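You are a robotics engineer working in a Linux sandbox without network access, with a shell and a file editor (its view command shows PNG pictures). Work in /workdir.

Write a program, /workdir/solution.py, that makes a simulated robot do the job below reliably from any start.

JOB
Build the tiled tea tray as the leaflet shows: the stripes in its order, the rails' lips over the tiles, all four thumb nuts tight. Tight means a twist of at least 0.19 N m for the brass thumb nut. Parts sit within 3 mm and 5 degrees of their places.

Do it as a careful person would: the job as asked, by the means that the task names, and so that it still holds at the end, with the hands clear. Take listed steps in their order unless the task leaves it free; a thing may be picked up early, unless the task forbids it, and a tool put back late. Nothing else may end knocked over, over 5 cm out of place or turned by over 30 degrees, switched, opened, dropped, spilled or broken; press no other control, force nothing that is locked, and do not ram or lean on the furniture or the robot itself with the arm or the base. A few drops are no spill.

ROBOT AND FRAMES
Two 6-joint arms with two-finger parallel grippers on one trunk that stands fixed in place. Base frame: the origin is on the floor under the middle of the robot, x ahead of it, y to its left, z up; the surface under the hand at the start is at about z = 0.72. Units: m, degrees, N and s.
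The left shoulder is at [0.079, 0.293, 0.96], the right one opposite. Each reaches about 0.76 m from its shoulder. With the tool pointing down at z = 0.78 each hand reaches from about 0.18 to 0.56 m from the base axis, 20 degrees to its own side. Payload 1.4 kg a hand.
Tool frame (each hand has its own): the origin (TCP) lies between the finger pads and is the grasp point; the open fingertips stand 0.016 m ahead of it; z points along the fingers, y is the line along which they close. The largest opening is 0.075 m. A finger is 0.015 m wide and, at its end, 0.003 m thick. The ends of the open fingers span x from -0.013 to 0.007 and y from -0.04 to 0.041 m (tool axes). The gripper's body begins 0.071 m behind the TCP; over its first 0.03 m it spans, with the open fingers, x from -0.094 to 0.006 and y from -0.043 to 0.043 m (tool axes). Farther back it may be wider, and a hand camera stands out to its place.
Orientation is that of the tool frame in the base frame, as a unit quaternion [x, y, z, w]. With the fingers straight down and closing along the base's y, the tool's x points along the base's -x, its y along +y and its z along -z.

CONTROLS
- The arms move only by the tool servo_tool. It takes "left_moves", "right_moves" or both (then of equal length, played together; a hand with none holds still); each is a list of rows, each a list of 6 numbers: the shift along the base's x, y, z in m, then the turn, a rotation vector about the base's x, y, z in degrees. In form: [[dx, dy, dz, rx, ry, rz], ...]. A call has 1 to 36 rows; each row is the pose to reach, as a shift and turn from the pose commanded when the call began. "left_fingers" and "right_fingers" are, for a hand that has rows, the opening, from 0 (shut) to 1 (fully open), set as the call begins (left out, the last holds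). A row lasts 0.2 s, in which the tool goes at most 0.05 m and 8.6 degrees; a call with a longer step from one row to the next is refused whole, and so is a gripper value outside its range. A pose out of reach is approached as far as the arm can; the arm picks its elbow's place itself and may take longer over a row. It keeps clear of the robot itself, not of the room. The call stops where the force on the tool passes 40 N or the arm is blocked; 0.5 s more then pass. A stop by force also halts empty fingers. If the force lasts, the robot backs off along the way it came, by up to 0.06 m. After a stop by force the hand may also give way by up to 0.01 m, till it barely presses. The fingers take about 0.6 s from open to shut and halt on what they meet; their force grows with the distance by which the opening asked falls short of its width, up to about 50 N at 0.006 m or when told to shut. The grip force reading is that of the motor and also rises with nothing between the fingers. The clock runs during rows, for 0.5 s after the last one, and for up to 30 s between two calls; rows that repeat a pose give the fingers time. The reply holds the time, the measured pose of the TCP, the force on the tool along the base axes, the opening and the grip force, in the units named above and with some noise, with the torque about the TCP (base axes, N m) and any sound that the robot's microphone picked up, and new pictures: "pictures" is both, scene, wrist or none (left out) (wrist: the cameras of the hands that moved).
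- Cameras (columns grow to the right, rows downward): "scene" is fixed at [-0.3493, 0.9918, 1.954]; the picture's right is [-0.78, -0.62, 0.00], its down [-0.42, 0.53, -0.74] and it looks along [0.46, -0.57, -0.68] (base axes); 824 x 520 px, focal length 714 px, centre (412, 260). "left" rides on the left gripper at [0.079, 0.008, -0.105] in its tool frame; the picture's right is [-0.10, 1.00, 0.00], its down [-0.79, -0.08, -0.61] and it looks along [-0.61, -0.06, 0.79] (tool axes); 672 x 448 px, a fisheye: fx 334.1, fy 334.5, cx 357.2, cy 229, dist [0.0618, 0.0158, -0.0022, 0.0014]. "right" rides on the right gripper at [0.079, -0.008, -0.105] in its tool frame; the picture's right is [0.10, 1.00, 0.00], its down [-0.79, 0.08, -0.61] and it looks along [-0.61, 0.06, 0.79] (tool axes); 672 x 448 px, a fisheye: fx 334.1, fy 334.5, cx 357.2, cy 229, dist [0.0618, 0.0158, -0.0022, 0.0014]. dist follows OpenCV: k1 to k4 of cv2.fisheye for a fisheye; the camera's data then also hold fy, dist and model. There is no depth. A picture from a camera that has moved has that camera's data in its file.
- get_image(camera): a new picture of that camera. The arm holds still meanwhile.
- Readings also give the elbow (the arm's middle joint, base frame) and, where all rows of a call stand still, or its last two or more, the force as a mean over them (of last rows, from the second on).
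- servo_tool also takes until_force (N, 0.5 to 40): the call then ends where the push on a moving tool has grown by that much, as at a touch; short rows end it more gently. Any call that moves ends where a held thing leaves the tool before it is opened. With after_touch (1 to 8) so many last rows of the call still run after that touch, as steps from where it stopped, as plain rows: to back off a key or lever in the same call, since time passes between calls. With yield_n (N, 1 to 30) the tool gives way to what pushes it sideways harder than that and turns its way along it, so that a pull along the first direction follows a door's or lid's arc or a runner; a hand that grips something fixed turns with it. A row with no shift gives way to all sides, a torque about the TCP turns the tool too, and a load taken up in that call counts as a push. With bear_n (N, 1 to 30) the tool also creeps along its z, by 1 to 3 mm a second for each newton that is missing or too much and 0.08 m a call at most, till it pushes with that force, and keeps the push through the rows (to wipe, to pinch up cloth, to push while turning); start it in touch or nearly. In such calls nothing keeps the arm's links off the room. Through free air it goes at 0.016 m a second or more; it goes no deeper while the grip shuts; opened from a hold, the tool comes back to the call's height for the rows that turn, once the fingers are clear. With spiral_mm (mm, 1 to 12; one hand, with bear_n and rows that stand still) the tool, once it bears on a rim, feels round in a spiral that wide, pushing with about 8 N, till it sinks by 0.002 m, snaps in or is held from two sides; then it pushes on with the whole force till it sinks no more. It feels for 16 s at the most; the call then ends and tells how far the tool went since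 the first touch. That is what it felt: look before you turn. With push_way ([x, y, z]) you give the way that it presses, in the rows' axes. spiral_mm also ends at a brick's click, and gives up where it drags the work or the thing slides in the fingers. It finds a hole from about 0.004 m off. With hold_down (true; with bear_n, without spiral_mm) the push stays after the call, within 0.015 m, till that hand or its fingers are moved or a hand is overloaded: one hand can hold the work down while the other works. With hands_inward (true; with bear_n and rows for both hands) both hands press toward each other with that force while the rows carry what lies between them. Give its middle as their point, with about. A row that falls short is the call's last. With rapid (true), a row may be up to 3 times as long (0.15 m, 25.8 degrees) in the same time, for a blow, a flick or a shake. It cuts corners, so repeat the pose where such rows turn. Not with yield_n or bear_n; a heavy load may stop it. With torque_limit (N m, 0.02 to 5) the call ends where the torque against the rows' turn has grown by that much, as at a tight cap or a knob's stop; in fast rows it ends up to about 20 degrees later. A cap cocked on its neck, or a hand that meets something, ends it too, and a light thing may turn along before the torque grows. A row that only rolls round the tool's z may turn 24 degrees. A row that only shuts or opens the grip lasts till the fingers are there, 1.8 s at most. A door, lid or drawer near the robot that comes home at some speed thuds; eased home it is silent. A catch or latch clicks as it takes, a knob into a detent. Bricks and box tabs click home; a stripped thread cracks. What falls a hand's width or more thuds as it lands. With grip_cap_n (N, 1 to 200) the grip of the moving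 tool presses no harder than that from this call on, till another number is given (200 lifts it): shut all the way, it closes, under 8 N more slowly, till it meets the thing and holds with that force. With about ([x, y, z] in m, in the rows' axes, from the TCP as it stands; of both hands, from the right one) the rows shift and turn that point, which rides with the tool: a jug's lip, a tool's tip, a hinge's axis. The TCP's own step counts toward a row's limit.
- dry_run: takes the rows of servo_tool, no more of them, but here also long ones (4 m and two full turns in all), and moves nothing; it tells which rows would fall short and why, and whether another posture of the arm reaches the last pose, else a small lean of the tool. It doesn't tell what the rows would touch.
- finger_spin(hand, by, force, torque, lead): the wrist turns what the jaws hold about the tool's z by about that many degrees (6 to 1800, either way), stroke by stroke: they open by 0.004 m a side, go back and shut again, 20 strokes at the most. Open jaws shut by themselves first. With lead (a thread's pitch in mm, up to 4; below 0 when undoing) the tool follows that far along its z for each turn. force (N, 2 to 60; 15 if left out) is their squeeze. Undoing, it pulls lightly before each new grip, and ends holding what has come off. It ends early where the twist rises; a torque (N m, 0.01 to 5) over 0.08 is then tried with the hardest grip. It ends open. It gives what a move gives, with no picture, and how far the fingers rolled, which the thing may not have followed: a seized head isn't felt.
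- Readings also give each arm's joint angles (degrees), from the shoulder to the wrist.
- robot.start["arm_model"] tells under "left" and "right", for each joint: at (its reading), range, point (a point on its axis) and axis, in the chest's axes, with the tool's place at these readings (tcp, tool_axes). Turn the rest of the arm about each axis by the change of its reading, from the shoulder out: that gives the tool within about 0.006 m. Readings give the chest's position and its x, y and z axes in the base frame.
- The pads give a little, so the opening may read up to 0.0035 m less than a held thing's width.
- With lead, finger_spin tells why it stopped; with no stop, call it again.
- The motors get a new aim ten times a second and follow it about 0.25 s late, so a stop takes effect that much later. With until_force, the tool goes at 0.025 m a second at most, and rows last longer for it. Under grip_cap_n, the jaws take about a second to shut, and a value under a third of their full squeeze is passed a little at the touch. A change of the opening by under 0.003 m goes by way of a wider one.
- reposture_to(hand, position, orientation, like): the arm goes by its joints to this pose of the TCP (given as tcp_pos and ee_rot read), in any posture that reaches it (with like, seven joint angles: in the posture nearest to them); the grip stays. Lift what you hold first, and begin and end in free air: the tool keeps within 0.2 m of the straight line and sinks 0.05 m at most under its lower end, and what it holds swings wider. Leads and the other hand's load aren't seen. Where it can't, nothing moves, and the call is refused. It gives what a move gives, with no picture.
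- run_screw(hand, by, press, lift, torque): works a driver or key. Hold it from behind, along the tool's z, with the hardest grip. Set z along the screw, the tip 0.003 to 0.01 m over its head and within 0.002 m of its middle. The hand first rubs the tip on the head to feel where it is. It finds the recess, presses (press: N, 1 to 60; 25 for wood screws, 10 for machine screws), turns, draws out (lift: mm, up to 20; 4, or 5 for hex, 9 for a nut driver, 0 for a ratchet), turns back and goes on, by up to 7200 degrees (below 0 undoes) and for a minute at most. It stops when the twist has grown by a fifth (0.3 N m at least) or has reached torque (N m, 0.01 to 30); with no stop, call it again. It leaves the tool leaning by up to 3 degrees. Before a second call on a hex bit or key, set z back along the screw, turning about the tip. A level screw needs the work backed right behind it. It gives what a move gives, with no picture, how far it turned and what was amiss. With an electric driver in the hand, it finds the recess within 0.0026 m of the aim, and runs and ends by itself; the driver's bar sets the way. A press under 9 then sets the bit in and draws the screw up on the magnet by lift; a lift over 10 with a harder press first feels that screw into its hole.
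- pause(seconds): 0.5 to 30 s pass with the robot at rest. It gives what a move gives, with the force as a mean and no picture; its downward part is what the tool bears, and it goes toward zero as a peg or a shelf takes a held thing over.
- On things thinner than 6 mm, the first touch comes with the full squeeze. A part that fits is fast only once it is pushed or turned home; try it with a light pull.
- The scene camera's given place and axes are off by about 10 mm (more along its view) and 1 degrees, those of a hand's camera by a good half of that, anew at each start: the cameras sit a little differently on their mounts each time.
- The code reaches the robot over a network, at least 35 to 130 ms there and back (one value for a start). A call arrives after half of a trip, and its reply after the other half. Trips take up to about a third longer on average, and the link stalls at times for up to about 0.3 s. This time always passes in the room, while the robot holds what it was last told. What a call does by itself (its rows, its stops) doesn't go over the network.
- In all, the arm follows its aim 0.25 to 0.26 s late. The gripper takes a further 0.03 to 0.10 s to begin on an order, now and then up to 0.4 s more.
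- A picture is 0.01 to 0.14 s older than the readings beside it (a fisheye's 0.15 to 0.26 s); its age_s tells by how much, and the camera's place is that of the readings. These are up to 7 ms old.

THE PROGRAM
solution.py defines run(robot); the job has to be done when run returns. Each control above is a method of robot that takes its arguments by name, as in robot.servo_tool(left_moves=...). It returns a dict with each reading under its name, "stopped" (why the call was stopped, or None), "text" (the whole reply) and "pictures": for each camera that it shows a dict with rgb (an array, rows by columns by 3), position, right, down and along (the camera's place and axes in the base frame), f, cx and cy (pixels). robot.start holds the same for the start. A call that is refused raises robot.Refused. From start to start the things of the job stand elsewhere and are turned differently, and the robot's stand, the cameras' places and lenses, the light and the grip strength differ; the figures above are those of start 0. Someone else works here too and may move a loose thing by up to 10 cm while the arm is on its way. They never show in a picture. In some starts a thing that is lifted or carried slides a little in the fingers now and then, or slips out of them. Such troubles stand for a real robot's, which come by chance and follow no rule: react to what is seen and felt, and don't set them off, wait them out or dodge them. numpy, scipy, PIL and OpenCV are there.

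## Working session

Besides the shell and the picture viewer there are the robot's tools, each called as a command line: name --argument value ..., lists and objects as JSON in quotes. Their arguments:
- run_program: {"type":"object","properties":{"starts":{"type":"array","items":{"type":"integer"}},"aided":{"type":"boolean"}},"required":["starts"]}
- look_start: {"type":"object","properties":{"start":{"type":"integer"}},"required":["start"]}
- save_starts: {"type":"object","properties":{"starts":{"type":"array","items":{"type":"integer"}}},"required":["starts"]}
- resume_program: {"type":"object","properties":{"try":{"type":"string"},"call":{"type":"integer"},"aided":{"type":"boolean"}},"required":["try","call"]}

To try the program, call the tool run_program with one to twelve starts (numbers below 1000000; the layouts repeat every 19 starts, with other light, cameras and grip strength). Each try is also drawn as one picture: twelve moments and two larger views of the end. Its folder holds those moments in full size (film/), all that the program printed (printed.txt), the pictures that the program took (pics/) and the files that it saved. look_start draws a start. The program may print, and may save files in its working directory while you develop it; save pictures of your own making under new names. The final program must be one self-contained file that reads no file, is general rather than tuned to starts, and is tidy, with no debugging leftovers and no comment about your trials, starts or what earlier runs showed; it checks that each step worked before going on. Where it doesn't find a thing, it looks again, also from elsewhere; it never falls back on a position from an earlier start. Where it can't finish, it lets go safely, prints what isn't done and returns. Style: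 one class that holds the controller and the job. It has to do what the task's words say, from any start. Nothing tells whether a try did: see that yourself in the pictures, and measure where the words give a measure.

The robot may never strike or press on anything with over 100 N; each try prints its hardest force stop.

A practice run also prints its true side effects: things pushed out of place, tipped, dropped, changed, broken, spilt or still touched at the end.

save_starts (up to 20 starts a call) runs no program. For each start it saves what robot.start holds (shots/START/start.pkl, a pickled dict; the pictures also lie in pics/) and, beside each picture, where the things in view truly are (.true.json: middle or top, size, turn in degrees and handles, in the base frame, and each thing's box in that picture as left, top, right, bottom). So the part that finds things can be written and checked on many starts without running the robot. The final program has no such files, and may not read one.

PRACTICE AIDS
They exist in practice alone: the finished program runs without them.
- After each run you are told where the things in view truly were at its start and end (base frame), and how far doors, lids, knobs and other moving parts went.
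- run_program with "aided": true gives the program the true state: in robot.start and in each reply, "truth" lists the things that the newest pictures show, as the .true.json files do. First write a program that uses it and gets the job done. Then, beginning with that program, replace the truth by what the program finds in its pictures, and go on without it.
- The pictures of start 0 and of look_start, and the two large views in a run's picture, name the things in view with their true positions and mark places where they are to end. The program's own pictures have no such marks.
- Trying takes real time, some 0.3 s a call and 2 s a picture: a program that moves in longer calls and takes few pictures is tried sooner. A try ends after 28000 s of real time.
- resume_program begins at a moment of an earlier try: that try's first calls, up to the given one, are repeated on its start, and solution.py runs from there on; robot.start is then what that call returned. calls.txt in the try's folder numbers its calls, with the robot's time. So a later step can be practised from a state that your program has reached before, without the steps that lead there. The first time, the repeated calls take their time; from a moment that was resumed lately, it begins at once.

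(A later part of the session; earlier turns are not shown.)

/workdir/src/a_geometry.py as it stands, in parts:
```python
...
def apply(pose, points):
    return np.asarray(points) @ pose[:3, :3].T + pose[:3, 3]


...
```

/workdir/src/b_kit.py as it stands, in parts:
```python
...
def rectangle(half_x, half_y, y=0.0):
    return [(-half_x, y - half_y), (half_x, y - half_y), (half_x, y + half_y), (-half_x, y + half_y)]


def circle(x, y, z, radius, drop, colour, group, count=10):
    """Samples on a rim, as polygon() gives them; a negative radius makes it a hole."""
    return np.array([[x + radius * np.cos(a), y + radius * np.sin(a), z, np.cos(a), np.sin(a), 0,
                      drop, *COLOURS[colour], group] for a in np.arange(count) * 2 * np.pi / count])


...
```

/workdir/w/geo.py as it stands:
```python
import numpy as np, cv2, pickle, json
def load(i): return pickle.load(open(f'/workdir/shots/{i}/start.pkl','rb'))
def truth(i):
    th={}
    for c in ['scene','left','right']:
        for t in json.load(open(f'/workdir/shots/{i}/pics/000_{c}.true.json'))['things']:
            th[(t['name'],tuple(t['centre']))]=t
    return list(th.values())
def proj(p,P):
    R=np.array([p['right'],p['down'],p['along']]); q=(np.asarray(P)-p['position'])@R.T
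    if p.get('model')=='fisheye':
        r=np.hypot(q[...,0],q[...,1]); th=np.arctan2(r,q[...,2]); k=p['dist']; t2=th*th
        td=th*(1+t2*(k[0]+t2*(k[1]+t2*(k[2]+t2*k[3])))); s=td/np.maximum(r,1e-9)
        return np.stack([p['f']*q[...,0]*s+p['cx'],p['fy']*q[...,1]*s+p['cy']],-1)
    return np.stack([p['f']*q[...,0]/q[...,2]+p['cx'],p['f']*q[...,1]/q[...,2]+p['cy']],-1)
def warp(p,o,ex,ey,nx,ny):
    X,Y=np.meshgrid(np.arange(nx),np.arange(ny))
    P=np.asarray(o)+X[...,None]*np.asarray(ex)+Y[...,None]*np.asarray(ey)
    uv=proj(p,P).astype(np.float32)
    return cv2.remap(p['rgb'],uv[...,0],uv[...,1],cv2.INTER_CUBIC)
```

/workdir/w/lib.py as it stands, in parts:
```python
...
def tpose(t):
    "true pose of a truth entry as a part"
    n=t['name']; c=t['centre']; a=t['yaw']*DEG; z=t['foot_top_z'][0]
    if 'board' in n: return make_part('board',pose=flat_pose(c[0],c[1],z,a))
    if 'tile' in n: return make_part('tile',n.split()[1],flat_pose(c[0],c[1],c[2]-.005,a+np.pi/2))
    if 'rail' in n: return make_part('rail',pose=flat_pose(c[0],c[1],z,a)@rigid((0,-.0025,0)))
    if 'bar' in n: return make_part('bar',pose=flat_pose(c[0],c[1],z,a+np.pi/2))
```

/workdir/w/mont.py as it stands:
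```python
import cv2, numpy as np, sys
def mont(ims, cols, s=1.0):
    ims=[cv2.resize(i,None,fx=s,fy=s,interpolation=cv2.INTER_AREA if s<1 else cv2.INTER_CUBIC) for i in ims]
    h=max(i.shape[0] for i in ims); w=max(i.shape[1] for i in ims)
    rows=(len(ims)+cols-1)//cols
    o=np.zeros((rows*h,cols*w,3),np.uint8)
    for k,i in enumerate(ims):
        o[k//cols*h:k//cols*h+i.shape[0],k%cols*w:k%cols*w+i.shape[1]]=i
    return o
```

```bash
cd /workdir; cat src/f_controller.py; cat w/lib.py; cat w/layouts.txt
```

```text
class TrayBuilder:
    """The controller of both arms, and the job.  A step that goes wrong raises RuntimeError."""

    def __init__(self, robot):
        self.robot, self.arms = robot, {}
        self.board, self.parts, self.mats = None, [], []
        for side, way in zip(SIDES, (1, -1)):
            picture = robot.start['pictures'][side]
            arm = Record(side=side, way=way, foot=rigid((0.06, 0.3 * way, robot.start['chest position'][2])),
                         errors=np.zeros(len(ARM_ERRORS)), fix=np.eye(4), wood=wood_colour(picture),
                         held=None, grip=None, parked=False)
            self.take_readings(arm, robot.start)
            arm.command, arm.mount = arm.read, inverse(arm.read) @ camera_pose(picture)
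            self.arms[side] = arm

    # ------------------------------------------------------------ moving

    def take_readings(self, arm, reply):
        arm.read = quaternion_pose(reply[f'{arm.side}_tcp_pos'], reply[f'{arm.side}_ee_rot'])
        arm.gap, arm.force = reply[f'{arm.side}_finger_gap'], np.array(reply[f'{arm.side}_force'])

    def tool(self, arm):
        """Where the tool truly is."""
        return arm.fix @ true_tool(arm.foot, arm.errors, arm.read)

    def reading_for(self, arm, tool):
        return arm.foot @ forward(joints_for(arm.foot, arm.errors, inverse(arm.fix) @ tool)[0])

    def room(self, arm, tools):
        """How far the joints stay from their limits at these tool poses."""
        return np.minimum(*map(joint_room, joints_for(arm.foot, arm.errors, tools)))

    def servo(self, arm, commands, gap=None, picture=False, may_stop=False, **options):
        """Plays commanded poses, in as many calls as they need."""
        if gap is not None:
            options[f'{arm.side}_fingers'] = float(np.clip(gap / 0.075, 0, 1))
        while commands:
            steps = [difference(pose, arm.command) for pose in commands[:36]]
            count = next((i for i, step in enumerate(steps) if norm(step[3:]) > 150 * DEG), len(steps))
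            options[f'{arm.side}_moves'] = [(step / np.repeat([1, DEG], 3)).tolist() for step in steps[:count]]
            if picture and count == len(commands):
                options['pictures'] = 'wrist'
            reply = self.robot.servo_tool(**options)
            self.take_readings(arm, reply)
            arm.command, commands = commands[count - 1], commands[count:]
            if reply['stopped'] or 'out of reach' in reply['text']:
                arm.command = arm.read
            dbg_servo(self, arm, reply)  #dbg
            if reply['stopped']:
                if may_stop:
                    break
                raise RuntimeError(f'the {arm.side} hand was stopped')
        return reply

    def move(self, arm, *goals, pace=1.0, rest=1, **options):
        """Takes the tool through true poses, resting so many rows at the last."""
        commands, to_foot = [arm.command], inverse(arm.foot)
        for goal in goals:
            rows = path_between(to_foot @ commands[-1], to_foot @ self.reading_for(arm, goal), pace)
            commands += [arm.foot @ row for row in rows + rows[-1:]]
        arm.parked = arm.parked and not goals
        commands = commands[1:-1] + commands[-1:] * rest
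        return self.servo(arm, commands, **options)

    def settle(self, arm, goal, tolerance=0.4 * MM, lever=0.07, tries=4):
        """Works against the joints' friction till the readings show the goal."""
        wanted = self.reading_for(arm, goal)
        for _ in range(tries):
            step = difference(wanted, arm.read)
            if norm(step[:2]) + lever * abs(step[5]) < tolerance and abs(step[2]) < 1.5 * tolerance:
                return
            self.servo(arm, [nudged(arm.command, np.clip(step, -0.01, 0.01) if norm(step[3:]) < 0.02 else step * 0.5)] * 2)

    def safe_height(self, arm):
        """The height of the TCP at which the hand and its load pass over everything."""
        tops = [apply(thing.pose, thing.boxes[:, 1])[:, 2].max() for thing in self.things() if thing is not arm.held]
        return max(tops, default=TABLE + 0.1) + TIP + (0.028 if arm.held else 0.02)

    def lifted(self, arm, pose, height):
        """The pose raised to that height, and drawn in as far as the arm needs for it."""
        pose = rigid(max(height - pose[2, 3], 0) * UP) @ pose
        inward = unit(np.r_[arm.foot[:2, 3] - pose[:2, 3], 0])
        options = np.array([rigid(inward * distance) @ pose for distance in np.arange(0, 0.15, 0.005)])
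        return options[np.argmax(self.room(arm, options) > -2 * DEG)]

    def travel(self, arm, goal, **options):
        """Goes up, across and down to the goal, with the other arm out of the way."""
        for other in self.arms.values():
            if other is not arm:
                self.park(other)
        here, height = self.tool(arm), self.safe_height(arm)
        if norm(difference(goal, here)[:2]) > 0.08:
            arm.fix = np.eye(4)
            here = self.tool(arm)
        return self.move(arm, self.lifted(arm, here, height), self.lifted(arm, goal, height), goal, **options)

    def park(self, arm):
        if not arm.parked:
            azimuth, height = arm.way * 42 * DEG, TABLE + 0.23
            place = arm.foot[:3, 3] + 0.27 * about(2, azimuth)[:3, 0]
            here = self.tool(arm)
            self.move(arm, self.lifted(arm, here, self.safe_height(arm)),
                      tool_pose((*(arm.foot[:2, 3] + (0.27, 0)), height), 0, 10 * DEG),
                      tool_pose((*place[:2], height), azimuth, 10 * DEG))
            arm.parked = True

    def things(self):
        return [self.board, *self.parts] if self.board else []

    # ------------------------------------------------------------ surveying

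    def viewpoint(self, arm, target, yaw, tilt, distance):
        """A tool pose from which the camera sees the target, turned by yaw from the arm's heading."""
        outward = unit(np.r_[target[:2] - arm.foot[:2, 3], 0])
        for back in np.r_[np.arange(0, 0.3, 0.01), -np.arange(0, 0.3, 0.01)]:
            pose = tool_pose((0, 0, 0), np.arctan2(outward[1], outward[0]) + yaw, tilt)
            sight = pose[:3, :3] @ (-np.sin(17 * DEG), 0, np.cos(17 * DEG))
            pose[:3, 3] = target - distance * sight - pose[:3, :3] @ arm.mount[:3, 3] - back * outward
            pose[2, 3] = max(pose[2, 3], self.safe_height(arm) + 0.02)
            if self.room(arm, pose) > (3 if arm.errors.any() else 9) * DEG and norm(pose[:2, 3] - arm.foot[:2, 3]) > 0.17:
                return pose
        return None

    def view_of(self, arm, reply):
        tool = self.tool(arm)
        view = make_view(reply['pictures'][arm.side], tool @ arm.mount, arm.wood)
        mask_hand(view, tool, arm.gap)
        return view

    def sight_board(self):
        """Finds the board roughly: in the first pictures, else in new ones from other places."""
        pictures = self.robot.start['pictures']
        views = [make_view(pictures['scene'], camera_pose(pictures['scene']), wood_colour(pictures['scene']))]
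        views += [self.view_of(arm, self.robot.start) for arm in self.arms.values()]
        for side, y in (('right', -0.1), ('left', 0.1), ('right', -0.4), ('left', 0.4), (None, None)):
            pose = find_board(views, flat_pose(0.42, 0, 0, 0), (0.33, 0.75))
            if pose is not None:
                self.board = make_part('board', pose=pose)
                return
            if side:
                arm = self.arms[side]
                goal = self.viewpoint(arm, np.array([0.42, y, TABLE]), 0, 10 * DEG, 0.34)
                views = [self.view_of(arm, self.travel(arm, goal, rest=3, picture=True))]
        raise RuntimeError('the board is not to be seen')

    def photograph(self, arm, targets, gap):
        """Pictures of (place on the board's plane, yaw, tilt, distance), each with its readings."""
        shots = []
        for place, yaw, tilt, distance in targets:
            goal = self.viewpoint(arm, apply(self.board.pose, (*place, 0)), yaw * DEG, tilt * DEG, distance)
            if goal is not None:
                reply = self.travel(arm, goal, rest=3, gap=gap, picture=True)
                shots.append(Record(arm=arm, read=arm.read, gap=arm.gap, picture=reply['pictures'][arm.side]))
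        return shots

    def develop(self, shot):
        arm = shot.arm
        tool = true_tool(arm.foot, arm.errors, shot.read)
        view = make_view(shot.picture, tool @ arm.mount, arm.wood)
        mask_hand(view, tool, shot.gap)
        return view

    def calibrate(self, arm, sightings):
        """Measures where the arm's camera sits and how its readings err, on pictures of the board."""
        shots = self.photograph(arm, [((0, 0), arm.way * yaw, tilt, distance) for yaw, tilt, distance in (
            (0, 10, 0.34), (50, 15, 0.31), (90, 8, 0.28), (20, 32, 0.31), (-10, 3, 0.25), (-45, 12, 0.29),
            (-85, 25, 0.29))], 0.075)
        arm.wood = np.median([wood_colour(shot.picture) for shot in shots], 0)
        mean = dict(shots[0].picture, rgb=np.mean([shot.picture['rgb'] for shot in shots], 0, np.float32))
        arm.mount, share = fit_mount(make_view(mean, arm.mount, arm.wood), np.mean([shot.gap for shot in shots]))
        dbg('mount', arm.side, share)  #dbg
        waiting = shots
        for spread in (1.0, 0.3, 1.5):
            for shot in waiting:
                view = self.develop(shot)
                shot.weight, clear = lock_on_board(view, self.board, spread * freedom_of(25, 25, 25, 4, 4, 4))
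                dbg('lock', arm.side, clear)  #dbg
                if clear > 0.6:
                    shot.on_board = inverse(self.board.pose) @ view.pose
                    sightings.append(shot)
                    self.fit_errors(sightings)
            waiting = [shot for shot in waiting if not hasattr(shot, 'on_board')]
        return len(shots) - len(waiting) >= 4 and share > 0.5

    def fit_errors(self, sightings):
        """Fits both arms' errors and the board's place to the cameras' poses as seen on the board."""
        size, origin = len(ARM_ERRORS), self.board.pose
        scatter = np.diag(np.repeat([0.6 * MM, 0.15 * DEG], 3) ** 2)
        whiten = [np.linalg.cholesky(np.linalg.inv(np.linalg.inv(shot.weight) + scatter)).T for shot in sightings]

        def misfit(x, shots):
            board = nudged(origin, np.r_[x[-3:-1], 0, 0, 0, x[-1]])
            errors = dict(zip(SIDES, (x[:size], x[size:-3])))
            return np.array([difference(board @ shot.on_board, true_tool(
                shot.arm.foot, errors[shot.arm.side], shot.read) @ shot.arm.mount) for shot in shots])

        x = np.r_[self.arms['left'].errors, self.arms['right'].errors, 0, 0, 0]
        spread = np.r_[ARM_ERRORS, ARM_ERRORS, 0.05, 0.05, 0.2]
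        for _ in range(2):
            misfits, information, pull = misfit(x, sightings), np.diag(spread ** -2), -x / spread ** 2
            for shot, matrix, base in zip(sightings, whiten, misfits):
                first = size * SIDES.index(shot.arm.side)
                rows = np.zeros((6, len(x)))
                for k in [*range(first, first + size), -3, -2, -1]:
                    rows[:, k] = matrix @ (base - misfit(x + 1e-5 * np.eye(len(x))[k], [shot])[0]) / 1e-5
                trust = 1 / np.sqrt(1 + (norm(matrix @ base) / 5) ** 2)
                information += trust * rows.T @ rows
                pull += trust * rows.T @ matrix @ base
            x = x + np.linalg.solve(information, pull)
        self.arms['left'].errors, self.arms['right'].errors = x[:size], x[size:-3]
        self.board.pose = nudged(origin, np.r_[x[-3:-1], 0, 0, 0, x[-1]])
        dbg_fit(misfit(x, sightings))  #dbg

    def survey(self):
        """Calibrates both arms on the board, then finds the mats and the kit's parts around it."""
        self.sight_board()
        sightings, shots = [], []
        for arm in (self.arms['right'], self.arms['left']):
            side = -arm.way
            if norm(self.board.pose[:2, 3] - arm.foot[:2, 3]) < 0.68:
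                if not self.calibrate(arm, sightings) and not self.calibrate(arm, sightings):
                    raise RuntimeError(f'the {arm.side} camera does not make out the board')
            else:
                del self.arms[arm.side]
            shots += []
        return sightings
import sys,glob,pickle,json,time
sys.path.insert(0,'/workdir/w')
for _f in sorted(glob.glob('/workdir/src/[a-y]_*.py')): exec(compile(open(_f).read(),_f,'exec'))
from mont import mont
from scipy.optimize import least_squares
from geo import load, truth
np.set_printoptions(suppress=True,precision=2,linewidth=190)
def draw(view,parts,scale=1,others=(),gain=150,mask=True):
    im=(255*np.clip(balanced(view,view.image)[...,::-1]*np.array([.72,1,1.18])*gain/255,0,1)**.75).astype(np.uint8)
    if mask:
        cs,_=cv2.findContours(view.clear,cv2.RETR_LIST,cv2.CHAIN_APPROX_NONE); cv2.drawContours(im,cs,-1,(255,120,0),1)
    im=cv2.resize(im,None,fx=scale,fy=scale,interpolation=cv2.INTER_CUBIC)
    for p in parts:
        e=measure(view,p,[q for q in (*parts,*others) if q is not p],3)
        if e is None: continue
        w,_=agreement(e,1.3)
        for u,k in zip(project(view,e.points),w):
            cv2.circle(im,tuple(np.round(((u+.5)*scale-.5)*16).astype(int).tolist()),int(14+5*scale),(0,255,0) if k>.35 else (0,0,255),-1,cv2.LINE_AA,4)
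    return im
def tpose(t):
    "true pose of a truth entry as a part"
    n=t['name']; c=t['centre']; a=t['yaw']*DEG; z=t['foot_top_z'][0]
    if 'board' in n: return make_part('board',pose=flat_pose(c[0],c[1],z,a))
    if 'tile' in n: return make_part('tile',n.split()[1],flat_pose(c[0],c[1],c[2]-.005,a+np.pi/2))
    if 'rail' in n: return make_part('rail',pose=flat_pose(c[0],c[1],z,a)@rigid((0,-.0025,0)))
    if 'bar' in n: return make_part('bar',pose=flat_pose(c[0],c[1],z,a+np.pi/2))
--- 0
   handle bar [0.55, -0.403, 0.749] [0.023, 0.188, 0.041] -90.0 0 [0.728, 0.769]
   long rail [0.48, -0.338, 0.735] [0.33, 0.028, 0.014] 0.0 0 [0.728, 0.742]
   long rail [0.48, -0.28, 0.735] [0.33, 0.028, 0.014] 0.0 0 [0.728, 0.742]
   narrow black tile [0.378, 0.353, 0.733] [0.016, 0.14, 0.01] -89.0 0 [0.728, 0.738]
   narrow black tile [0.381, 0.193, 0.733] [0.016, 0.14, 0.01] -89.0 0 [0.728, 0.738]
   narrow black tile [0.536, 0.275, 0.733] [0.016, 0.14, 0.01] -89.0 0 [0.728, 0.738]
   narrow grey tile [0.38, 0.226, 0.733] [0.016, 0.14, 0.01] -89.0 0 [0.728, 0.738]
   narrow grey tile [0.534, 0.355, 0.733] [0.016, 0.14, 0.01] -89.0 0 [0.728, 0.738]
   narrow grey tile [0.6, 0.121, 0.731] [0.016, 0.14, 0.01] -112.0 10 [0.72, 0.742]
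   walnut base board [0.42, -0.06, 0.746] [0.33, 0.188, 0.052] -90.0 0 [0.72, 0.772]
   wide beige tile [0.38, 0.266, 0.733] [0.03, 0.14, 0.01] -89.0 0 [0.728, 0.738]
   wide beige tile [0.662, 0.246, 0.725] [0.03, 0.14, 0.01] -5.0 0 [0.72, 0.73]
   wide white tile [0.379, 0.313, 0.733] [0.03, 0.14, 0.01] -89.0 0 [0.728, 0.738]
   wide white tile [0.382, 0.153, 0.733] [0.03, 0.14, 0.01] -89.0 0 [0.728, 0.738]
< truncated lines 269-386 >
...0.374, 0.733] [0.03, 0.14, 0.01] -90.0 0 [0.728, 0.738]
   wide white tile [0.438, 0.214, 0.733] [0.03, 0.14, 0.01] -90.0 0 [0.728, 0.738]
   wide white tile [0.593, 0.375, 0.733] [0.03, 0.14, 0.01] -90.0 0 [0.728, 0.738]
   wide white tile [0.65, 0.141, 0.725] [0.03, 0.14, 0.01] 93.0 0 [0.72, 0.73]
--- 8
   handle bar [0.6, -0.253, 0.749] [0.023, 0.188, 0.041] -90.0 0 [0.728, 0.769]
   long rail [0.53, -0.188, 0.735] [0.33, 0.028, 0.014] 0.0 0 [0.728, 0.742]
   long rail [0.53, -0.13, 0.735] [0.33, 0.028, 0.014] 0.0 0 [0.728, 0.742]
   narrow black tile [0.44, 0.517, 0.733] [0.016, 0.14, 0.01] -89.0 0 [0.728, 0.738]
   narrow black tile [0.442, 0.357, 0.733] [0.016, 0.14, 0.01] -89.0 0 [0.728, 0.738]
   narrow black tile [0.649, 0.207, 0.725] [0.016, 0.14, 0.01] 19.0 0 [0.72, 0.73]
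   narrow grey tile [0.441, 0.39, 0.733] [0.016, 0.14, 0.01] -89.0 0 [0.728, 0.738]
   narrow grey tile [0.596, 0.519, 0.733] [0.016, 0.14, 0.01] -89.0 0 [0.728, 0.738]
   narrow grey tile [0.598, 0.312, 0.733] [0.016, 0.14, 0.01] -89.0 0 [0.728, 0.738]
   walnut base board [0.47, 0.09, 0.746] [0.33, 0.188, 0.052] -90.0 0 [0.72, 0.772]
   wide beige tile [0.441, 0.43, 0.733] [0.03, 0.14, 0.01] -89.0 0 [0.728, 0.738]
   wide beige tile [0.597, 0.399, 0.733] [0.03, 0.14, 0.01] -89.0 0 [0.728, 0.738]
   wide white tile [0.44, 0.477, 0.733] [0.03, 0.14, 0.01] -89.0 0 [0.728, 0.738]
   wide white tile [0.442, 0.317, 0.733] [0.03, 0.14, 0.01] -89.0 0 [0.728, 0.738]
   wide white tile [0.596, 0.479, 0.733] [0.03, 0.14, 0.01] -89.0 0 [0.728, 0.738]
   wide white tile [0.598, 0.352, 0.733] [0.03, 0.14, 0.01] -89.0 0 [0.728, 0.738]
--- 9
   handle bar [0.6, -0.403, 0.749] [0.023, 0.188, 0.041] -90.0 0 [0.728, 0.769]
   long rail [0.53, -0.338, 0.735] [0.33, 0.028, 0.014] 0.0 0 [0.728, 0.742]
   long rail [0.53, -0.28, 0.735] [0.33, 0.028, 0.014] 0.0 0 [0.728, 0.742]
   narrow black tile [0.431, 0.363, 0.733] [0.016, 0.14, 0.01] -89.0 0 [0.728, 0.738]
   narrow black tile [0.435, 0.203, 0.733] [0.016, 0.14, 0.01] -89.0 0 [0.728, 0.738]
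   narrow black tile [0.589, 0.287, 0.733] [0.016, 0.14, 0.01] -89.0 0 [0.728, 0.738]
   narrow grey tile [0.434, 0.236, 0.733] [0.016, 0.14, 0.01] -89.0 0 [0.728, 0.738]
   narrow grey tile [0.587, 0.367, 0.733] [0.016, 0.14, 0.01] -89.0 0 [0.728, 0.738]
   narrow grey tile [0.631, 0.038, 0.725] [0.016, 0.14, 0.01] 151.0 0 [0.72, 0.73]
   walnut base board [0.456, -0.047, 0.746] [0.33, 0.188, 0.052] -88.0 0 [0.72, 0.772]
   wide beige tile [0.433, 0.276, 0.733] [0.03, 0.14, 0.01] -89.0 0 [0.728, 0.738]
   wide beige tile [0.59, 0.247, 0.733] [0.03, 0.14, 0.01] -89.0 0 [0.728, 0.738]
   wide white tile [0.432, 0.323, 0.733] [0.03, 0.14, 0.01] -89.0 0 [0.728, 0.738]
   wide white tile [0.436, 0.163, 0.733] [0.03, 0.14, 0.01] -89.0 0 [0.728, 0.738]
   wide white tile [0.588, 0.327, 0.733] [0.03, 0.14, 0.01] -89.0 0 [0.728, 0.738]
   wide white tile [0.591, 0.2, 0.733] [0.03, 0.14, 0.01] -89.0 0 [0.728, 0.738]
--- 10
   handle bar [0.6, -0.403, 0.749] [0.023, 0.188, 0.041] -90.0 0 [0.728, 0.769]
   long rail [0.53, -0.338, 0.735] [0.33, 0.028, 0.014] 0.0 0 [0.728, 0.742]
   long rail [0.53, -0.28, 0.735] [0.33, 0.028, 0.014] 0.0 0 [0.728, 0.742]
   narrow black tile [0.432, 0.199, 0.733] [0.016, 0.14, 0.01] -90.0 0 [0.728, 0.738]
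   narrow black tile [0.432, 0.359, 0.733] [0.016, 0.14, 0.01] -90.0 0 [0.728, 0.738]
   narrow black tile [0.588, 0.279, 0.733] [0.016, 0.14, 0.01] -90.0 0 [0.728, 0.738]
   narrow grey tile [0.335, 0.295, 0.725] [0.016, 0.14, 0.01] -2.0 0 [0.72, 0.73]
   narrow grey tile [0.588, 0.359, 0.733] [0.016, 0.14, 0.01] -90.0 0 [0.728, 0.738]
   narrow grey tile [0.665, 0.079, 0.729] [0.016, 0.14, 0.01] 8.0 4 [0.72, 0.739]
   walnut base board [0.485, -0.049, 0.746] [0.33, 0.188, 0.052] -88.0 0 [0.72, 0.772]
   wide beige tile [0.432, 0.272, 0.733] [0.03, 0.14, 0.01] -90.0 0 [0.728, 0.738]
   wide beige tile [0.672, 0.239, 0.732] [0.03, 0.14, 0.01] 90.0 6 [0.72, 0.745]
   wide white tile [0.432, 0.159, 0.733] [0.03, 0.14, 0.01] -90.0 0 [0.728, 0.738]
   wide white tile [0.432, 0.319, 0.733] [0.03, 0.14, 0.01] -90.0 0 [0.728, 0.738]
   wide white tile [0.588, 0.192, 0.733] [0.03, 0.14, 0.01] -90.0 0 [0.728, 0.738]
   wide white tile [0.588, 0.319, 0.733] [0.03, 0.14, 0.01] -90.0 0 [0.728, 0.738]
--- 11
   handle bar [0.55, -0.453, 0.749] [0.023, 0.188, 0.041] -90.0 0 [0.728, 0.769]
   long rail [0.48, -0.388, 0.735] [0.33, 0.028, 0.014] 0.0 0 [0.728, 0.742]
   long rail [0.48, -0.33, 0.735] [0.33, 0.028, 0.014] 0.0 0 [0.728, 0.742]
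   narrow black tile [0.382, 0.148, 0.733] [0.016, 0.14, 0.01] -90.0 0 [0.728, 0.738]
   narrow black tile [0.382, 0.308, 0.733] [0.016, 0.14, 0.01] -90.0 0 [0.728, 0.738]
   narrow black tile [0.677, 0.165, 0.725] [0.016, 0.14, 0.01] -169.0 0 [0.72, 0.73]
   narrow grey tile [0.382, 0.181, 0.733] [0.016, 0.14, 0.01] -90.0 0 [0.728, 0.738]
   narrow grey tile [0.538, 0.101, 0.733] [0.016, 0.14, 0.01] -90.0 0 [0.728, 0.738]
   narrow grey tile [0.538, 0.308, 0.733] [0.016, 0.14, 0.01] -90.0 0 [0.728, 0.738]
   walnut base board [0.42, -0.11, 0.746] [0.33, 0.188, 0.052] -90.0 0 [0.72, 0.772]
   wide beige tile [0.382, 0.221, 0.733] [0.03, 0.14, 0.01] -90.0 0 [0.728, 0.738]
   wide beige tile [0.538, 0.188, 0.733] [0.03, 0.14, 0.01] -90.0 0 [0.728, 0.738]
   wide white tile [0.382, 0.108, 0.733] [0.03, 0.14, 0.01] -90.0 0 [0.728, 0.738]
   wide white tile [0.382, 0.268, 0.733] [0.03, 0.14, 0.01] -90.0 0 [0.728, 0.738]
   wide white tile [0.538, 0.141, 0.733] [0.03, 0.14, 0.01] -90.0 0 [0.728, 0.738]
   wide white tile [0.538, 0.268, 0.733] [0.03, 0.14, 0.01] -90.0 0 [0.728, 0.738]
--- 12
   handle bar [0.55, -0.303, 0.749] [0.023, 0.188, 0.041] -90.0 0 [0.728, 0.769]
   long rail [0.48, -0.238, 0.735] [0.33, 0.028, 0.014] 0.0 0 [0.728, 0.742]
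   long rail [0.48, -0.18, 0.735] [0.33, 0.028, 0.014] 0.0 0 [0.728, 0.742]
   narrow black tile [0.28, 0.403, 0.725] [0.016, 0.14, 0.01] -1.0 0 [0.72, 0.73]
   narrow black tile [0.632, 0.145, 0.725] [0.016, 0.14, 0.01] 18.0 0 [0.72, 0.73]
   narrow black tile [0.702, 0.338, 0.725] [0.016, 0.14, 0.01] 17.0 0 [0.72, 0.73]
   narrow grey tile [0.292, 0.055, 0.725] [0.016, 0.14, 0.01] 175.0 0 [0.72, 0.73]
   narrow grey tile [0.538, 0.458, 0.733] [0.016, 0.14, 0.01] -90.0 0 [0.728, 0.738]
   narrow grey tile [0.551, 0.244, 0.733] [0.016, 0.14, 0.01] 95.0 0 [0.728, 0.738]
   walnut base board [0.42, 0.04, 0.746] [0.33, 0.188, 0.052] -90.0 0 [0.72, 0.772]
   wide beige tile [0.382, 0.371, 0.733] [0.03, 0.14, 0.01] -90.0 0 [0.728, 0.738]
   wide beige tile [0.538, 0.338, 0.733] [0.03, 0.14, 0.01] -90.0 0 [0.728, 0.738]
   wide white tile [0.382, 0.258, 0.733] [0.03, 0.14, 0.01] -90.0 0 [0.728, 0.738]
   wide white tile [0.382, 0.418, 0.733] [0.03, 0.14, 0.01] -90.0 0 [0.728, 0.738]
   wide white tile [0.538, 0.291, 0.733] [0.03, 0.14, 0.01] -90.0 0 [0.728, 0.738]
   wide white tile [0.538, 0.418, 0.733] [0.03, 0.14, 0.01] -90.0 0 [0.728, 0.738]
--- 13
   handle bar [0.6, -0.353, 0.749] [0.023, 0.188, 0.041] -90.0 0 [0.728, 0.769]
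   long rail [0.53, -0.288, 0.735] [0.33, 0.028, 0.014] 0.0 0 [0.728, 0.742]
   long rail [0.53, -0.23, 0.735] [0.33, 0.028, 0.014] 0.0 0 [0.728, 0.742]
   narrow black tile [0.43, 0.406, 0.733] [0.016, 0.14, 0.01] -87.0 0 [0.728, 0.738]
   narrow black tile [0.444, 0.194, 0.733] [0.016, 0.14, 0.01] -97.0 0 [0.728, 0.738]
   narrow black tile [0.59, 0.334, 0.733] [0.016, 0.14, 0.01] -87.0 0 [0.728, 0.738]
   narrow grey tile [0.437, 0.279, 0.733] [0.016, 0.14, 0.01] -87.0 0 [0.728, 0.738]
   narrow grey tile [0.586, 0.414, 0.733] [0.016, 0.14, 0.01] -87.0 0 [0.728, 0.738]
   narrow grey tile [0.597, 0.207, 0.733] [0.016, 0.14, 0.01] -87.0 0 [0.728, 0.738]
   walnut base board [0.461, -0.012, 0.746] [0.33, 0.188, 0.052] -91.0 0 [0.72, 0.772]
   wide beige tile [0.435, 0.319, 0.733] [0.03, 0.14, 0.01] -87.0 0 [0.728, 0.738]
   wide beige tile [0.592, 0.294, 0.733] [0.03, 0.14, 0.01] -87.0 0 [0.728, 0.738]
   wide white tile [0.432, 0.366, 0.733] [0.03, 0.14, 0.01] -87.0 0 [0.728, 0.738]
   wide white tile [0.588, 0.374, 0.733] [0.03, 0.14, 0.01] -87.0 0 [0.728, 0.738]
   wide white tile [0.595, 0.247, 0.733] [0.03, 0.14, 0.01] -87.0 0 [0.728, 0.738]
   wide white tile [0.65, 0.091, 0.725] [0.03, 0.14, 0.01] -97.0 0 [0.72, 0.73]
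--- 14
   handle bar [0.6, -0.353, 0.749] [0.023, 0.188, 0.041] -90.0 0 [0.728, 0.769]
   long rail [0.53, -0.288, 0.735] [0.33, 0.028, 0.014] 0.0 0 [0.728, 0.742]
   long rail [0.53, -0.23, 0.735] [0.33, 0.028, 0.014] 0.0 0 [0.728, 0.742]
   narrow black tile [0.433, 0.414, 0.733] [0.016, 0.14, 0.01] -91.0 0 [0.728, 0.738]
   narrow black tile [0.587, 0.331, 0.733] [0.016, 0.14, 0.01] -91.0 0 [0.728, 0.738]
   narrow black tile [0.656, 0.142, 0.725] [0.016, 0.14, 0.01] -104.0 0 [0.72, 0.73]
   narrow grey tile [0.402, 0.265, 0.733] [0.016, 0.14, 0.01] -91.0 0 [0.728, 0.738]
   narrow grey tile [0.585, 0.204, 0.733] [0.016, 0.14, 0.01] -91.0 0 [0.728, 0.738]
   narrow grey tile [0.589, 0.411, 0.733] [0.016, 0.14, 0.01] -91.0 0 [0.728, 0.738]
   walnut base board [0.47, -0.01, 0.746] [0.33, 0.188, 0.052] -90.0 0 [0.72, 0.772]
   wide beige tile [0.431, 0.327, 0.733] [0.03, 0.14, 0.01] -91.0 0 [0.728, 0.738]
   wide beige tile [0.587, 0.291, 0.733] [0.03, 0.14, 0.01] -91.0 0 [0.728, 0.738]
   wide white tile [0.429, 0.214, 0.733] [0.03, 0.14, 0.01] -91.0 0 [0.728, 0.738]
   wide white tile [0.432, 0.374, 0.733] [0.03, 0.14, 0.01] -91.0 0 [0.728, 0.738]
   wide white tile [0.586, 0.244, 0.733] [0.03, 0.14, 0.01] -91.0 0 [0.728, 0.738]
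   wide white tile [0.588, 0.371, 0.733] [0.03, 0.14, 0.01] -91.0 0 [0.728, 0.738]
--- 15
   handle bar [0.6, -0.353, 0.749] [0.023, 0.188, 0.041] -90.0 0 [0.728, 0.769]
   long rail [0.53, -0.288, 0.735] [0.33, 0.028, 0.014] 0.0 0 [0.728, 0.742]
   long rail [0.53, -0.23, 0.735] [0.33, 0.028, 0.014] 0.0 0 [0.728, 0.742]
   narrow black tile [0.432, 0.249, 0.733] [0.016, 0.14, 0.01] -90.0 0 [0.728, 0.738]
   narrow black tile [0.432, 0.409, 0.733] [0.016, 0.14, 0.01] -90.0 0 [0.728, 0.738]
   narrow black tile [0.588, 0.329, 0.733] [0.016, 0.14, 0.01] -90.0 0 [0.728, 0.738]
   narrow grey tile [0.432, 0.282, 0.733] [0.016, 0.14, 0.01] -90.0 0 [0.728, 0.738]
   narrow grey tile [0.588, 0.202, 0.733] [0.016, 0.14, 0.01] -90.0 0 [0.728, 0.738]
   narrow grey tile [0.588, 0.409, 0.733] [0.016, 0.14, 0.01] -90.0 0 [0.728, 0.738]
   walnut base board [0.461, -0.008, 0.746] [0.33, 0.188, 0.052] -96.0 0 [0.72, 0.772]
   wide beige tile [0.432, 0.322, 0.733] [0.03, 0.14, 0.01] -90.0 0 [0.728, 0.738]
   wide beige tile [0.672, 0.277, 0.732] [0.03, 0.14, 0.01] -89.0 6 [0.72, 0.745]
   wide white tile [0.432, 0.209, 0.733] [0.03, 0.14, 0.01] -90.0 0 [0.728, 0.738]
   wide white tile [0.432, 0.369, 0.733] [0.03, 0.14, 0.01] -90.0 0 [0.728, 0.738]
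   wide white tile [0.588, 0.369, 0.733] [0.03, 0.14, 0.01] -90.0 0 [0.728, 0.738]
   wide white tile [0.709, 0.095, 0.725] [0.03, 0.14, 0.01] -1.0 0 [0.72, 0.73]
--- 16
   handle bar [0.6, -0.453, 0.749] [0.023, 0.188, 0.041] -90.0 0 [0.728, 0.769]
   long rail [0.53, -0.388, 0.735] [0.33, 0.028, 0.014] 0.0 0 [0.728, 0.742]
   long rail [0.53, -0.33, 0.735] [0.33, 0.028, 0.014] 0.0 0 [0.728, 0.742]
   narrow black tile [0.399, 0.324, 0.733] [0.016, 0.14, 0.01] -90.0 0 [0.728, 0.738]
   narrow black tile [0.432, 0.149, 0.733] [0.016, 0.14, 0.01] -90.0 0 [0.728, 0.738]
   narrow black tile [0.588, 0.229, 0.733] [0.016, 0.14, 0.01] -90.0 0 [0.728, 0.738]
   narrow grey tile [0.432, 0.182, 0.733] [0.016, 0.14, 0.01] -90.0 0 [0.728, 0.738]
   narrow grey tile [0.588, 0.309, 0.733] [0.016, 0.14, 0.01] -90.0 0 [0.728, 0.738]
   narrow grey tile [0.633, 0.029, 0.729] [0.016, 0.14, 0.01] 24.0 4 [0.72, 0.739]
   walnut base board [0.476, -0.108, 0.746] [0.33, 0.188, 0.052] -90.0 0 [0.72, 0.772]
   wide beige tile [0.432, 0.222, 0.733] [0.03, 0.14, 0.01] -90.0 0 [0.728, 0.738]
   wide beige tile [0.588, 0.189, 0.733] [0.03, 0.14, 0.01] -90.0 0 [0.728, 0.738]
   wide white tile [0.432, 0.109, 0.733] [0.03, 0.14, 0.01] -90.0 0 [0.728, 0.738]
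   wide white tile [0.432, 0.269, 0.733] [0.03, 0.14, 0.01] -90.0 0 [0.728, 0.738]
   wide white tile [0.588, 0.142, 0.733] [0.03, 0.14, 0.01] -90.0 0 [0.728, 0.738]
   wide white tile [0.588, 0.269, 0.733] [0.03, 0.14, 0.01] -90.0 0 [0.728, 0.738]
--- 17
   handle bar [0.6, -0.353, 0.749] [0.023, 0.188, 0.041] -90.0 0 [0.728, 0.769]
   long rail [0.53, -0.288, 0.735] [0.33, 0.028, 0.014] 0.0 0 [0.728, 0.742]
   long rail [0.53, -0.23, 0.735] [0.33, 0.028, 0.014] 0.0 0 [0.728, 0.742]
   narrow black tile [0.432, 0.248, 0.733] [0.016, 0.14, 0.01] -90.0 0 [0.728, 0.738]
   narrow black tile [0.432, 0.408, 0.733] [0.016, 0.14, 0.01] -90.0 0 [0.728, 0.738]
   narrow black tile [0.61, 0.096, 0.725] [0.016, 0.14, 0.01] -173.0 0 [0.72, 0.73]
   narrow grey tile [0.432, 0.281, 0.733] [0.016, 0.14, 0.01] -90.0 0 [0.728, 0.738]
   narrow grey tile [0.699, 0.18, 0.725] [0.016, 0.14, 0.01] 9.0 0 [0.72, 0.73]
   narrow grey tile [0.774, 0.341, 0.725] [0.016, 0.14, 0.01] -17.0 0 [0.72, 0.73]
   walnut base board [0.469, -0.016, 0.746] [0.33, 0.188, 0.052] -87.0 0 [0.72, 0.772]
   wide beige tile [0.432, 0.321, 0.733] [0.03, 0.14, 0.01] -90.0 0 [0.728, 0.738]
   wide beige tile [0.588, 0.288, 0.733] [0.03, 0.14, 0.01] -90.0 0 [0.728, 0.738]
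   wide white tile [0.432, 0.208, 0.733] [0.03, 0.14, 0.01] -90.0 0 [0.728, 0.738]
   wide white tile [0.432, 0.368, 0.733] [0.03, 0.14, 0.01] -90.0 0 [0.728, 0.738]
   wide white tile [0.588, 0.241, 0.733] [0.03, 0.14, 0.01] -90.0 0 [0.728, 0.738]
   wide white tile [0.588, 0.368, 0.733] [0.03, 0.14, 0.01] -90.0 0 [0.728, 0.738]
--- 18
   handle bar [0.5, -0.353, 0.749] [0.023, 0.188, 0.041] -90.0 0 [0.728, 0.769]
   long rail [0.43, -0.288, 0.735] [0.33, 0.028, 0.014] 0.0 0 [0.728, 0.742]
   long rail [0.43, -0.23, 0.735] [0.33, 0.028, 0.014] 0.0 0 [0.728, 0.742]
   narrow black tile [0.235, 0.323, 0.725] [0.016, 0.14, 0.01] -3.0 0 [0.72, 0.73]
   narrow black tile [0.332, 0.248, 0.733] [0.016, 0.14, 0.01] -90.0 0 [0.728, 0.738]
   narrow black tile [0.488, 0.328, 0.733] [0.016, 0.14, 0.01] -90.0 0 [0.728, 0.738]
   narrow grey tile [0.332, 0.281, 0.733] [0.016, 0.14, 0.01] -90.0 0 [0.728, 0.738]
   narrow grey tile [0.537, 0.363, 0.733] [0.016, 0.14, 0.01] 92.0 0 [0.728, 0.738]
   narrow grey tile [0.587, 0.077, 0.725] [0.016, 0.14, 0.01] 86.0 0 [0.72, 0.73]
   walnut base board [0.365, 0.001, 0.746] [0.33, 0.188, 0.052] -89.0 0 [0.72, 0.772]
   wide beige tile [0.332, 0.321, 0.733] [0.03, 0.14, 0.01] -90.0 0 [0.728, 0.738]
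   wide beige tile [0.488, 0.288, 0.733] [0.03, 0.14, 0.01] -90.0 0 [0.728, 0.738]
   wide white tile [0.332, 0.208, 0.733] [0.03, 0.14, 0.01] -90.0 0 [0.728, 0.738]
   wide white tile [0.332, 0.368, 0.733] [0.03, 0.14, 0.01] -90.0 0 [0.728, 0.738]
   wide white tile [0.488, 0.241, 0.733] [0.03, 0.14, 0.01] -90.0 0 [0.728, 0.738]
   wide white tile [0.637, 0.199, 0.725] [0.03, 0.14, 0.01] 18.0 0 [0.72, 0.73]
```

View /workdir/start0/pics/000_scene.png

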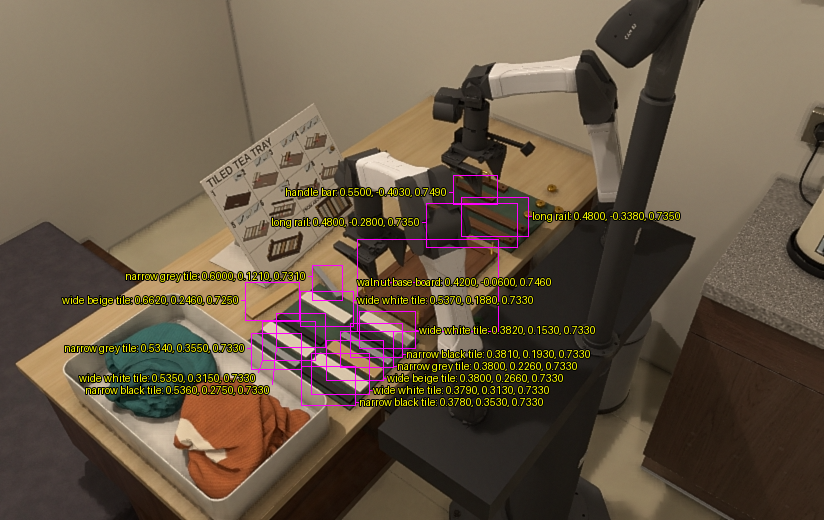

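```bash
cd /workdir; cat w/mont.py; cat w/geo.py | head -40; cat solution.py | head -80; ls runs; ls runs/004_start0 | head; python - <<'E'
import cv2,numpy as np
a=cv2.imread('start0/pics/000_left.png');b=cv2.imread('start0/pics/000_right.png')
import glob
print(glob.glob('shots/0/pics/*'))
a=cv2.imread('shots/0/pics/000_left.png');b=cv2.imread('shots/0/pics/000_right.png')
if a is not None: cv2.imwrite('w/a.png',np.hstack([a,b]))
E
```

```text
import cv2, numpy as np, sys
def mont(ims, cols, s=1.0):
    ims=[cv2.resize(i,None,fx=s,fy=s,interpolation=cv2.INTER_AREA if s<1 else cv2.INTER_CUBIC) for i in ims]
    h=max(i.shape[0] for i in ims); w=max(i.shape[1] for i in ims)
    rows=(len(ims)+cols-1)//cols
    o=np.zeros((rows*h,cols*w,3),np.uint8)
    for k,i in enumerate(ims):
        o[k//cols*h:k//cols*h+i.shape[0],k%cols*w:k%cols*w+i.shape[1]]=i
    return o
import numpy as np, cv2, pickle, json
def load(i): return pickle.load(open(f'/workdir/shots/{i}/start.pkl','rb'))
def truth(i):
    th={}
    for c in ['scene','left','right']:
        for t in json.load(open(f'/workdir/shots/{i}/pics/000_{c}.true.json'))['things']:
            th[(t['name'],tuple(t['centre']))]=t
    return list(th.values())
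def proj(p,P):
    R=np.array([p['right'],p['down'],p['along']]); q=(np.asarray(P)-p['position'])@R.T
    if p.get('model')=='fisheye':
        r=np.hypot(q[...,0],q[...,1]); th=np.arctan2(r,q[...,2]); k=p['dist']; t2=th*th
        td=th*(1+t2*(k[0]+t2*(k[1]+t2*(k[2]+t2*k[3])))); s=td/np.maximum(r,1e-9)
        return np.stack([p['f']*q[...,0]*s+p['cx'],p['fy']*q[...,1]*s+p['cy']],-1)
    return np.stack([p['f']*q[...,0]/q[...,2]+p['cx'],p['f']*q[...,1]/q[...,2]+p['cy']],-1)
def warp(p,o,ex,ey,nx,ny):
    X,Y=np.meshgrid(np.arange(nx),np.arange(ny))
    P=np.asarray(o)+X[...,None]*np.asarray(ex)+Y[...,None]*np.asarray(ey)
    uv=proj(p,P).astype(np.float32)
    return cv2.remap(p['rgb'],uv[...,0],uv[...,1],cv2.INTER_CUBIC)
import numpy as np, pickle, time, os
from scipy.spatial.transform import Rotation as Rot
DOWN=np.diag([-1.,1,-1])
def run(robot):
    t00=time.time(); print('wall',t00)
    log=[]
    cmd={h:(np.array(robot.start[h+'_tcp_pos']),Rot.from_quat(robot.start[h+'_ee_rot']).as_matrix()) for h in('left','right')}
    def move(h,p,R=DOWN,pic=None,f=None,hold=1,**k):
        p0,R0=cmd[h]; p=np.array(p,float); rv=Rot.from_matrix(R@R0.T).as_rotvec(degrees=True)
        n=int(max(np.linalg.norm(p-p0)/.048,np.linalg.norm(rv)/8.4))+1
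        rows=[list(np.r_[(p-p0),rv]*min(1,(i+1)/n)) for i in range(n+hold)]
        a={h+'_moves':rows}
        if f is not None:a[h+'_fingers']=f
        t=time.time()
        if pic: a['pictures']='wrist'
        r=robot.servo_tool(**a,**k); cmd[h]=(p,R)
        t1=time.time()
        Rm=Rot.from_quat(r[h+'_ee_rot']).as_matrix()
        print(h,p.round(3),'t',r['t'],'err',np.round((np.array(r[h+'_tcp_pos'])-p)*1000,1),np.round(Rot.from_matrix(Rm@R.T).as_rotvec(degrees=True),2),r[h+'_force'],r['stopped'],round(t1-t,2))
        if pic:
            r['tag']=pic; r['hand']=h; log.append(r)
        return r
    def Y(yaw,tilt=0): return Rot.from_euler('z',yaw,degrees=True).as_matrix()@Rot.from_euler('y',-tilt,degrees=True).as_matrix()@DOWN
    T=robot.start['truth']; T=T['things'] if isinstance(T,dict) else T
    b=np.array([t for t in T if 'board' in t['name']][0]['centre']); bx,by=b[:2]
    for h,s,o in(('right',-1,'left'),('left',1,'right')):
        move(o,[.3,-s*.42,.95])
        for k,(dx,dy,z,yaw,tilt) in enumerate([(-.02,.08,.92,0,0),(-.05,.14,.82,0,0),(-.02,0,.81,0,0),(-.02,-.07,.81,0,15),(-.09,.02,.84,0,20),(.0,.1,.84,0,-12),
              (.0,.1,.84,-s*50,0),(-.02,.08,.83,-s*85,0),(-.02,.08,.83,-s*85,25),(-.02,.08,.86,-s*30,30),(-.02,.05,.86,s*35,0),(-.02,.03,.85,s*70,0),(-.02,.08,.92,0,0)]):
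            move(h,[bx+dx,by+s*dy,z],Y(yaw,tilt),pic=f'{h}{k}',f=[1,.5,0][k%3],hold=3)
        if h=='right':
            move(h,[bx-.06,by-.36,.82],Y(0,0),pic='n0',f=1)
            move(h,[bx-.06,by-.30,.79],Y(-80,20),pic='n1')
            move(h,[bx+.12,by-.27,.81],Y(-70,30),pic='n2')
            move(h,[bx+.0,by-.31,.79],Y(60,25),pic='n3')
            move(h,[bx-.06,by-.30,.88])
    pickle.dump(log,open('log.pkl','wb'))
    print('wall',time.time(),time.time()-t00)
002_start7
003_start0
004_start0
004_start13
004_start6
004_start7
calls.txt
film
film.png
log.pkl
pics
printed.txt
solution.py
['shots/0/pics/000_scene.png', 'shots/0/pics/000_left.json', 'shots/0/pics/000_left.png', 'shots/0/pics/000_scene.json', 'shots/0/pics/000_scene.true.json', 'shots/0/pics/000_right.true.json', 'shots/0/pics/000_right.png', 'shots/0/pics/000_left.true.json', 'shots/0/pics/000_right.json']
```

View /workdir/w/a.png

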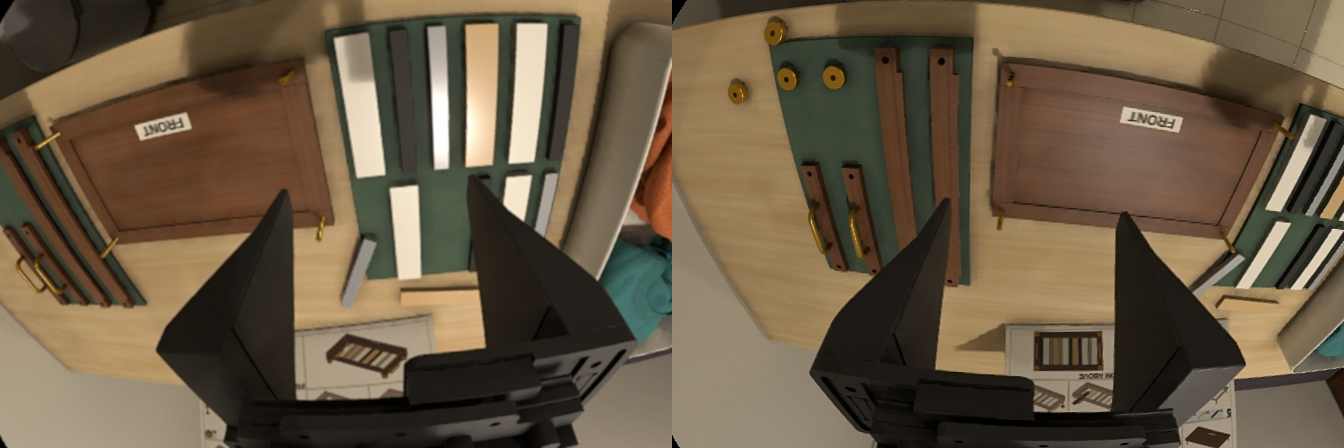

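```bash
cd /workdir; head -5 runs/004_start0/calls.txt | cut -c1-300; cat > w/lay.py <<'E'
from lib import *
ims=[]
for i in range(19):
    im=np.full((330,480,3),255,np.uint8)
    def px(p): return (int(240-p[1]*330),int(320-p[0]*330))
    for s in (1,-1):
        for r,c in((.535,(0,160,0)),(.62,(0,160,255)),(.73,(0,0,255))): cv2.circle(im,px((.06,.3*s)),int(r*330),c,1)
    for t in truth(i):
        p=tpose(t)
        if p is None: continue
        c=apply(p.pose,np.c_[rectangle(*p.size[:2]/2),np.zeros(4)])
        col={'white':(200,200,200),'beige':(90,170,220),'grey':(150,120,120),'black':(0,0,0)}.get(p.colour,(40,70,130))
        cv2.polylines(im,[np.array([px(q) for q in c])],True,col,2 if p.kind=='tile' else 1)
    cv2.putText(im,str(i),(5,20),0,.7,(0,0,0),2)
    ims.append(im[30:270])
    cv2.putText(ims[-1],str(i),(5,20),0,.7,(0,0,0),2)
cv2.imwrite('w/a.png',mont(ims,4))
E
python w/lay.py
```

```text
1 2.0 s servo_tool
2 3.6 s servo_tool
3 5.3 s servo_tool
4 7.1 s servo_tool
5 8.7 s servo_tool
```

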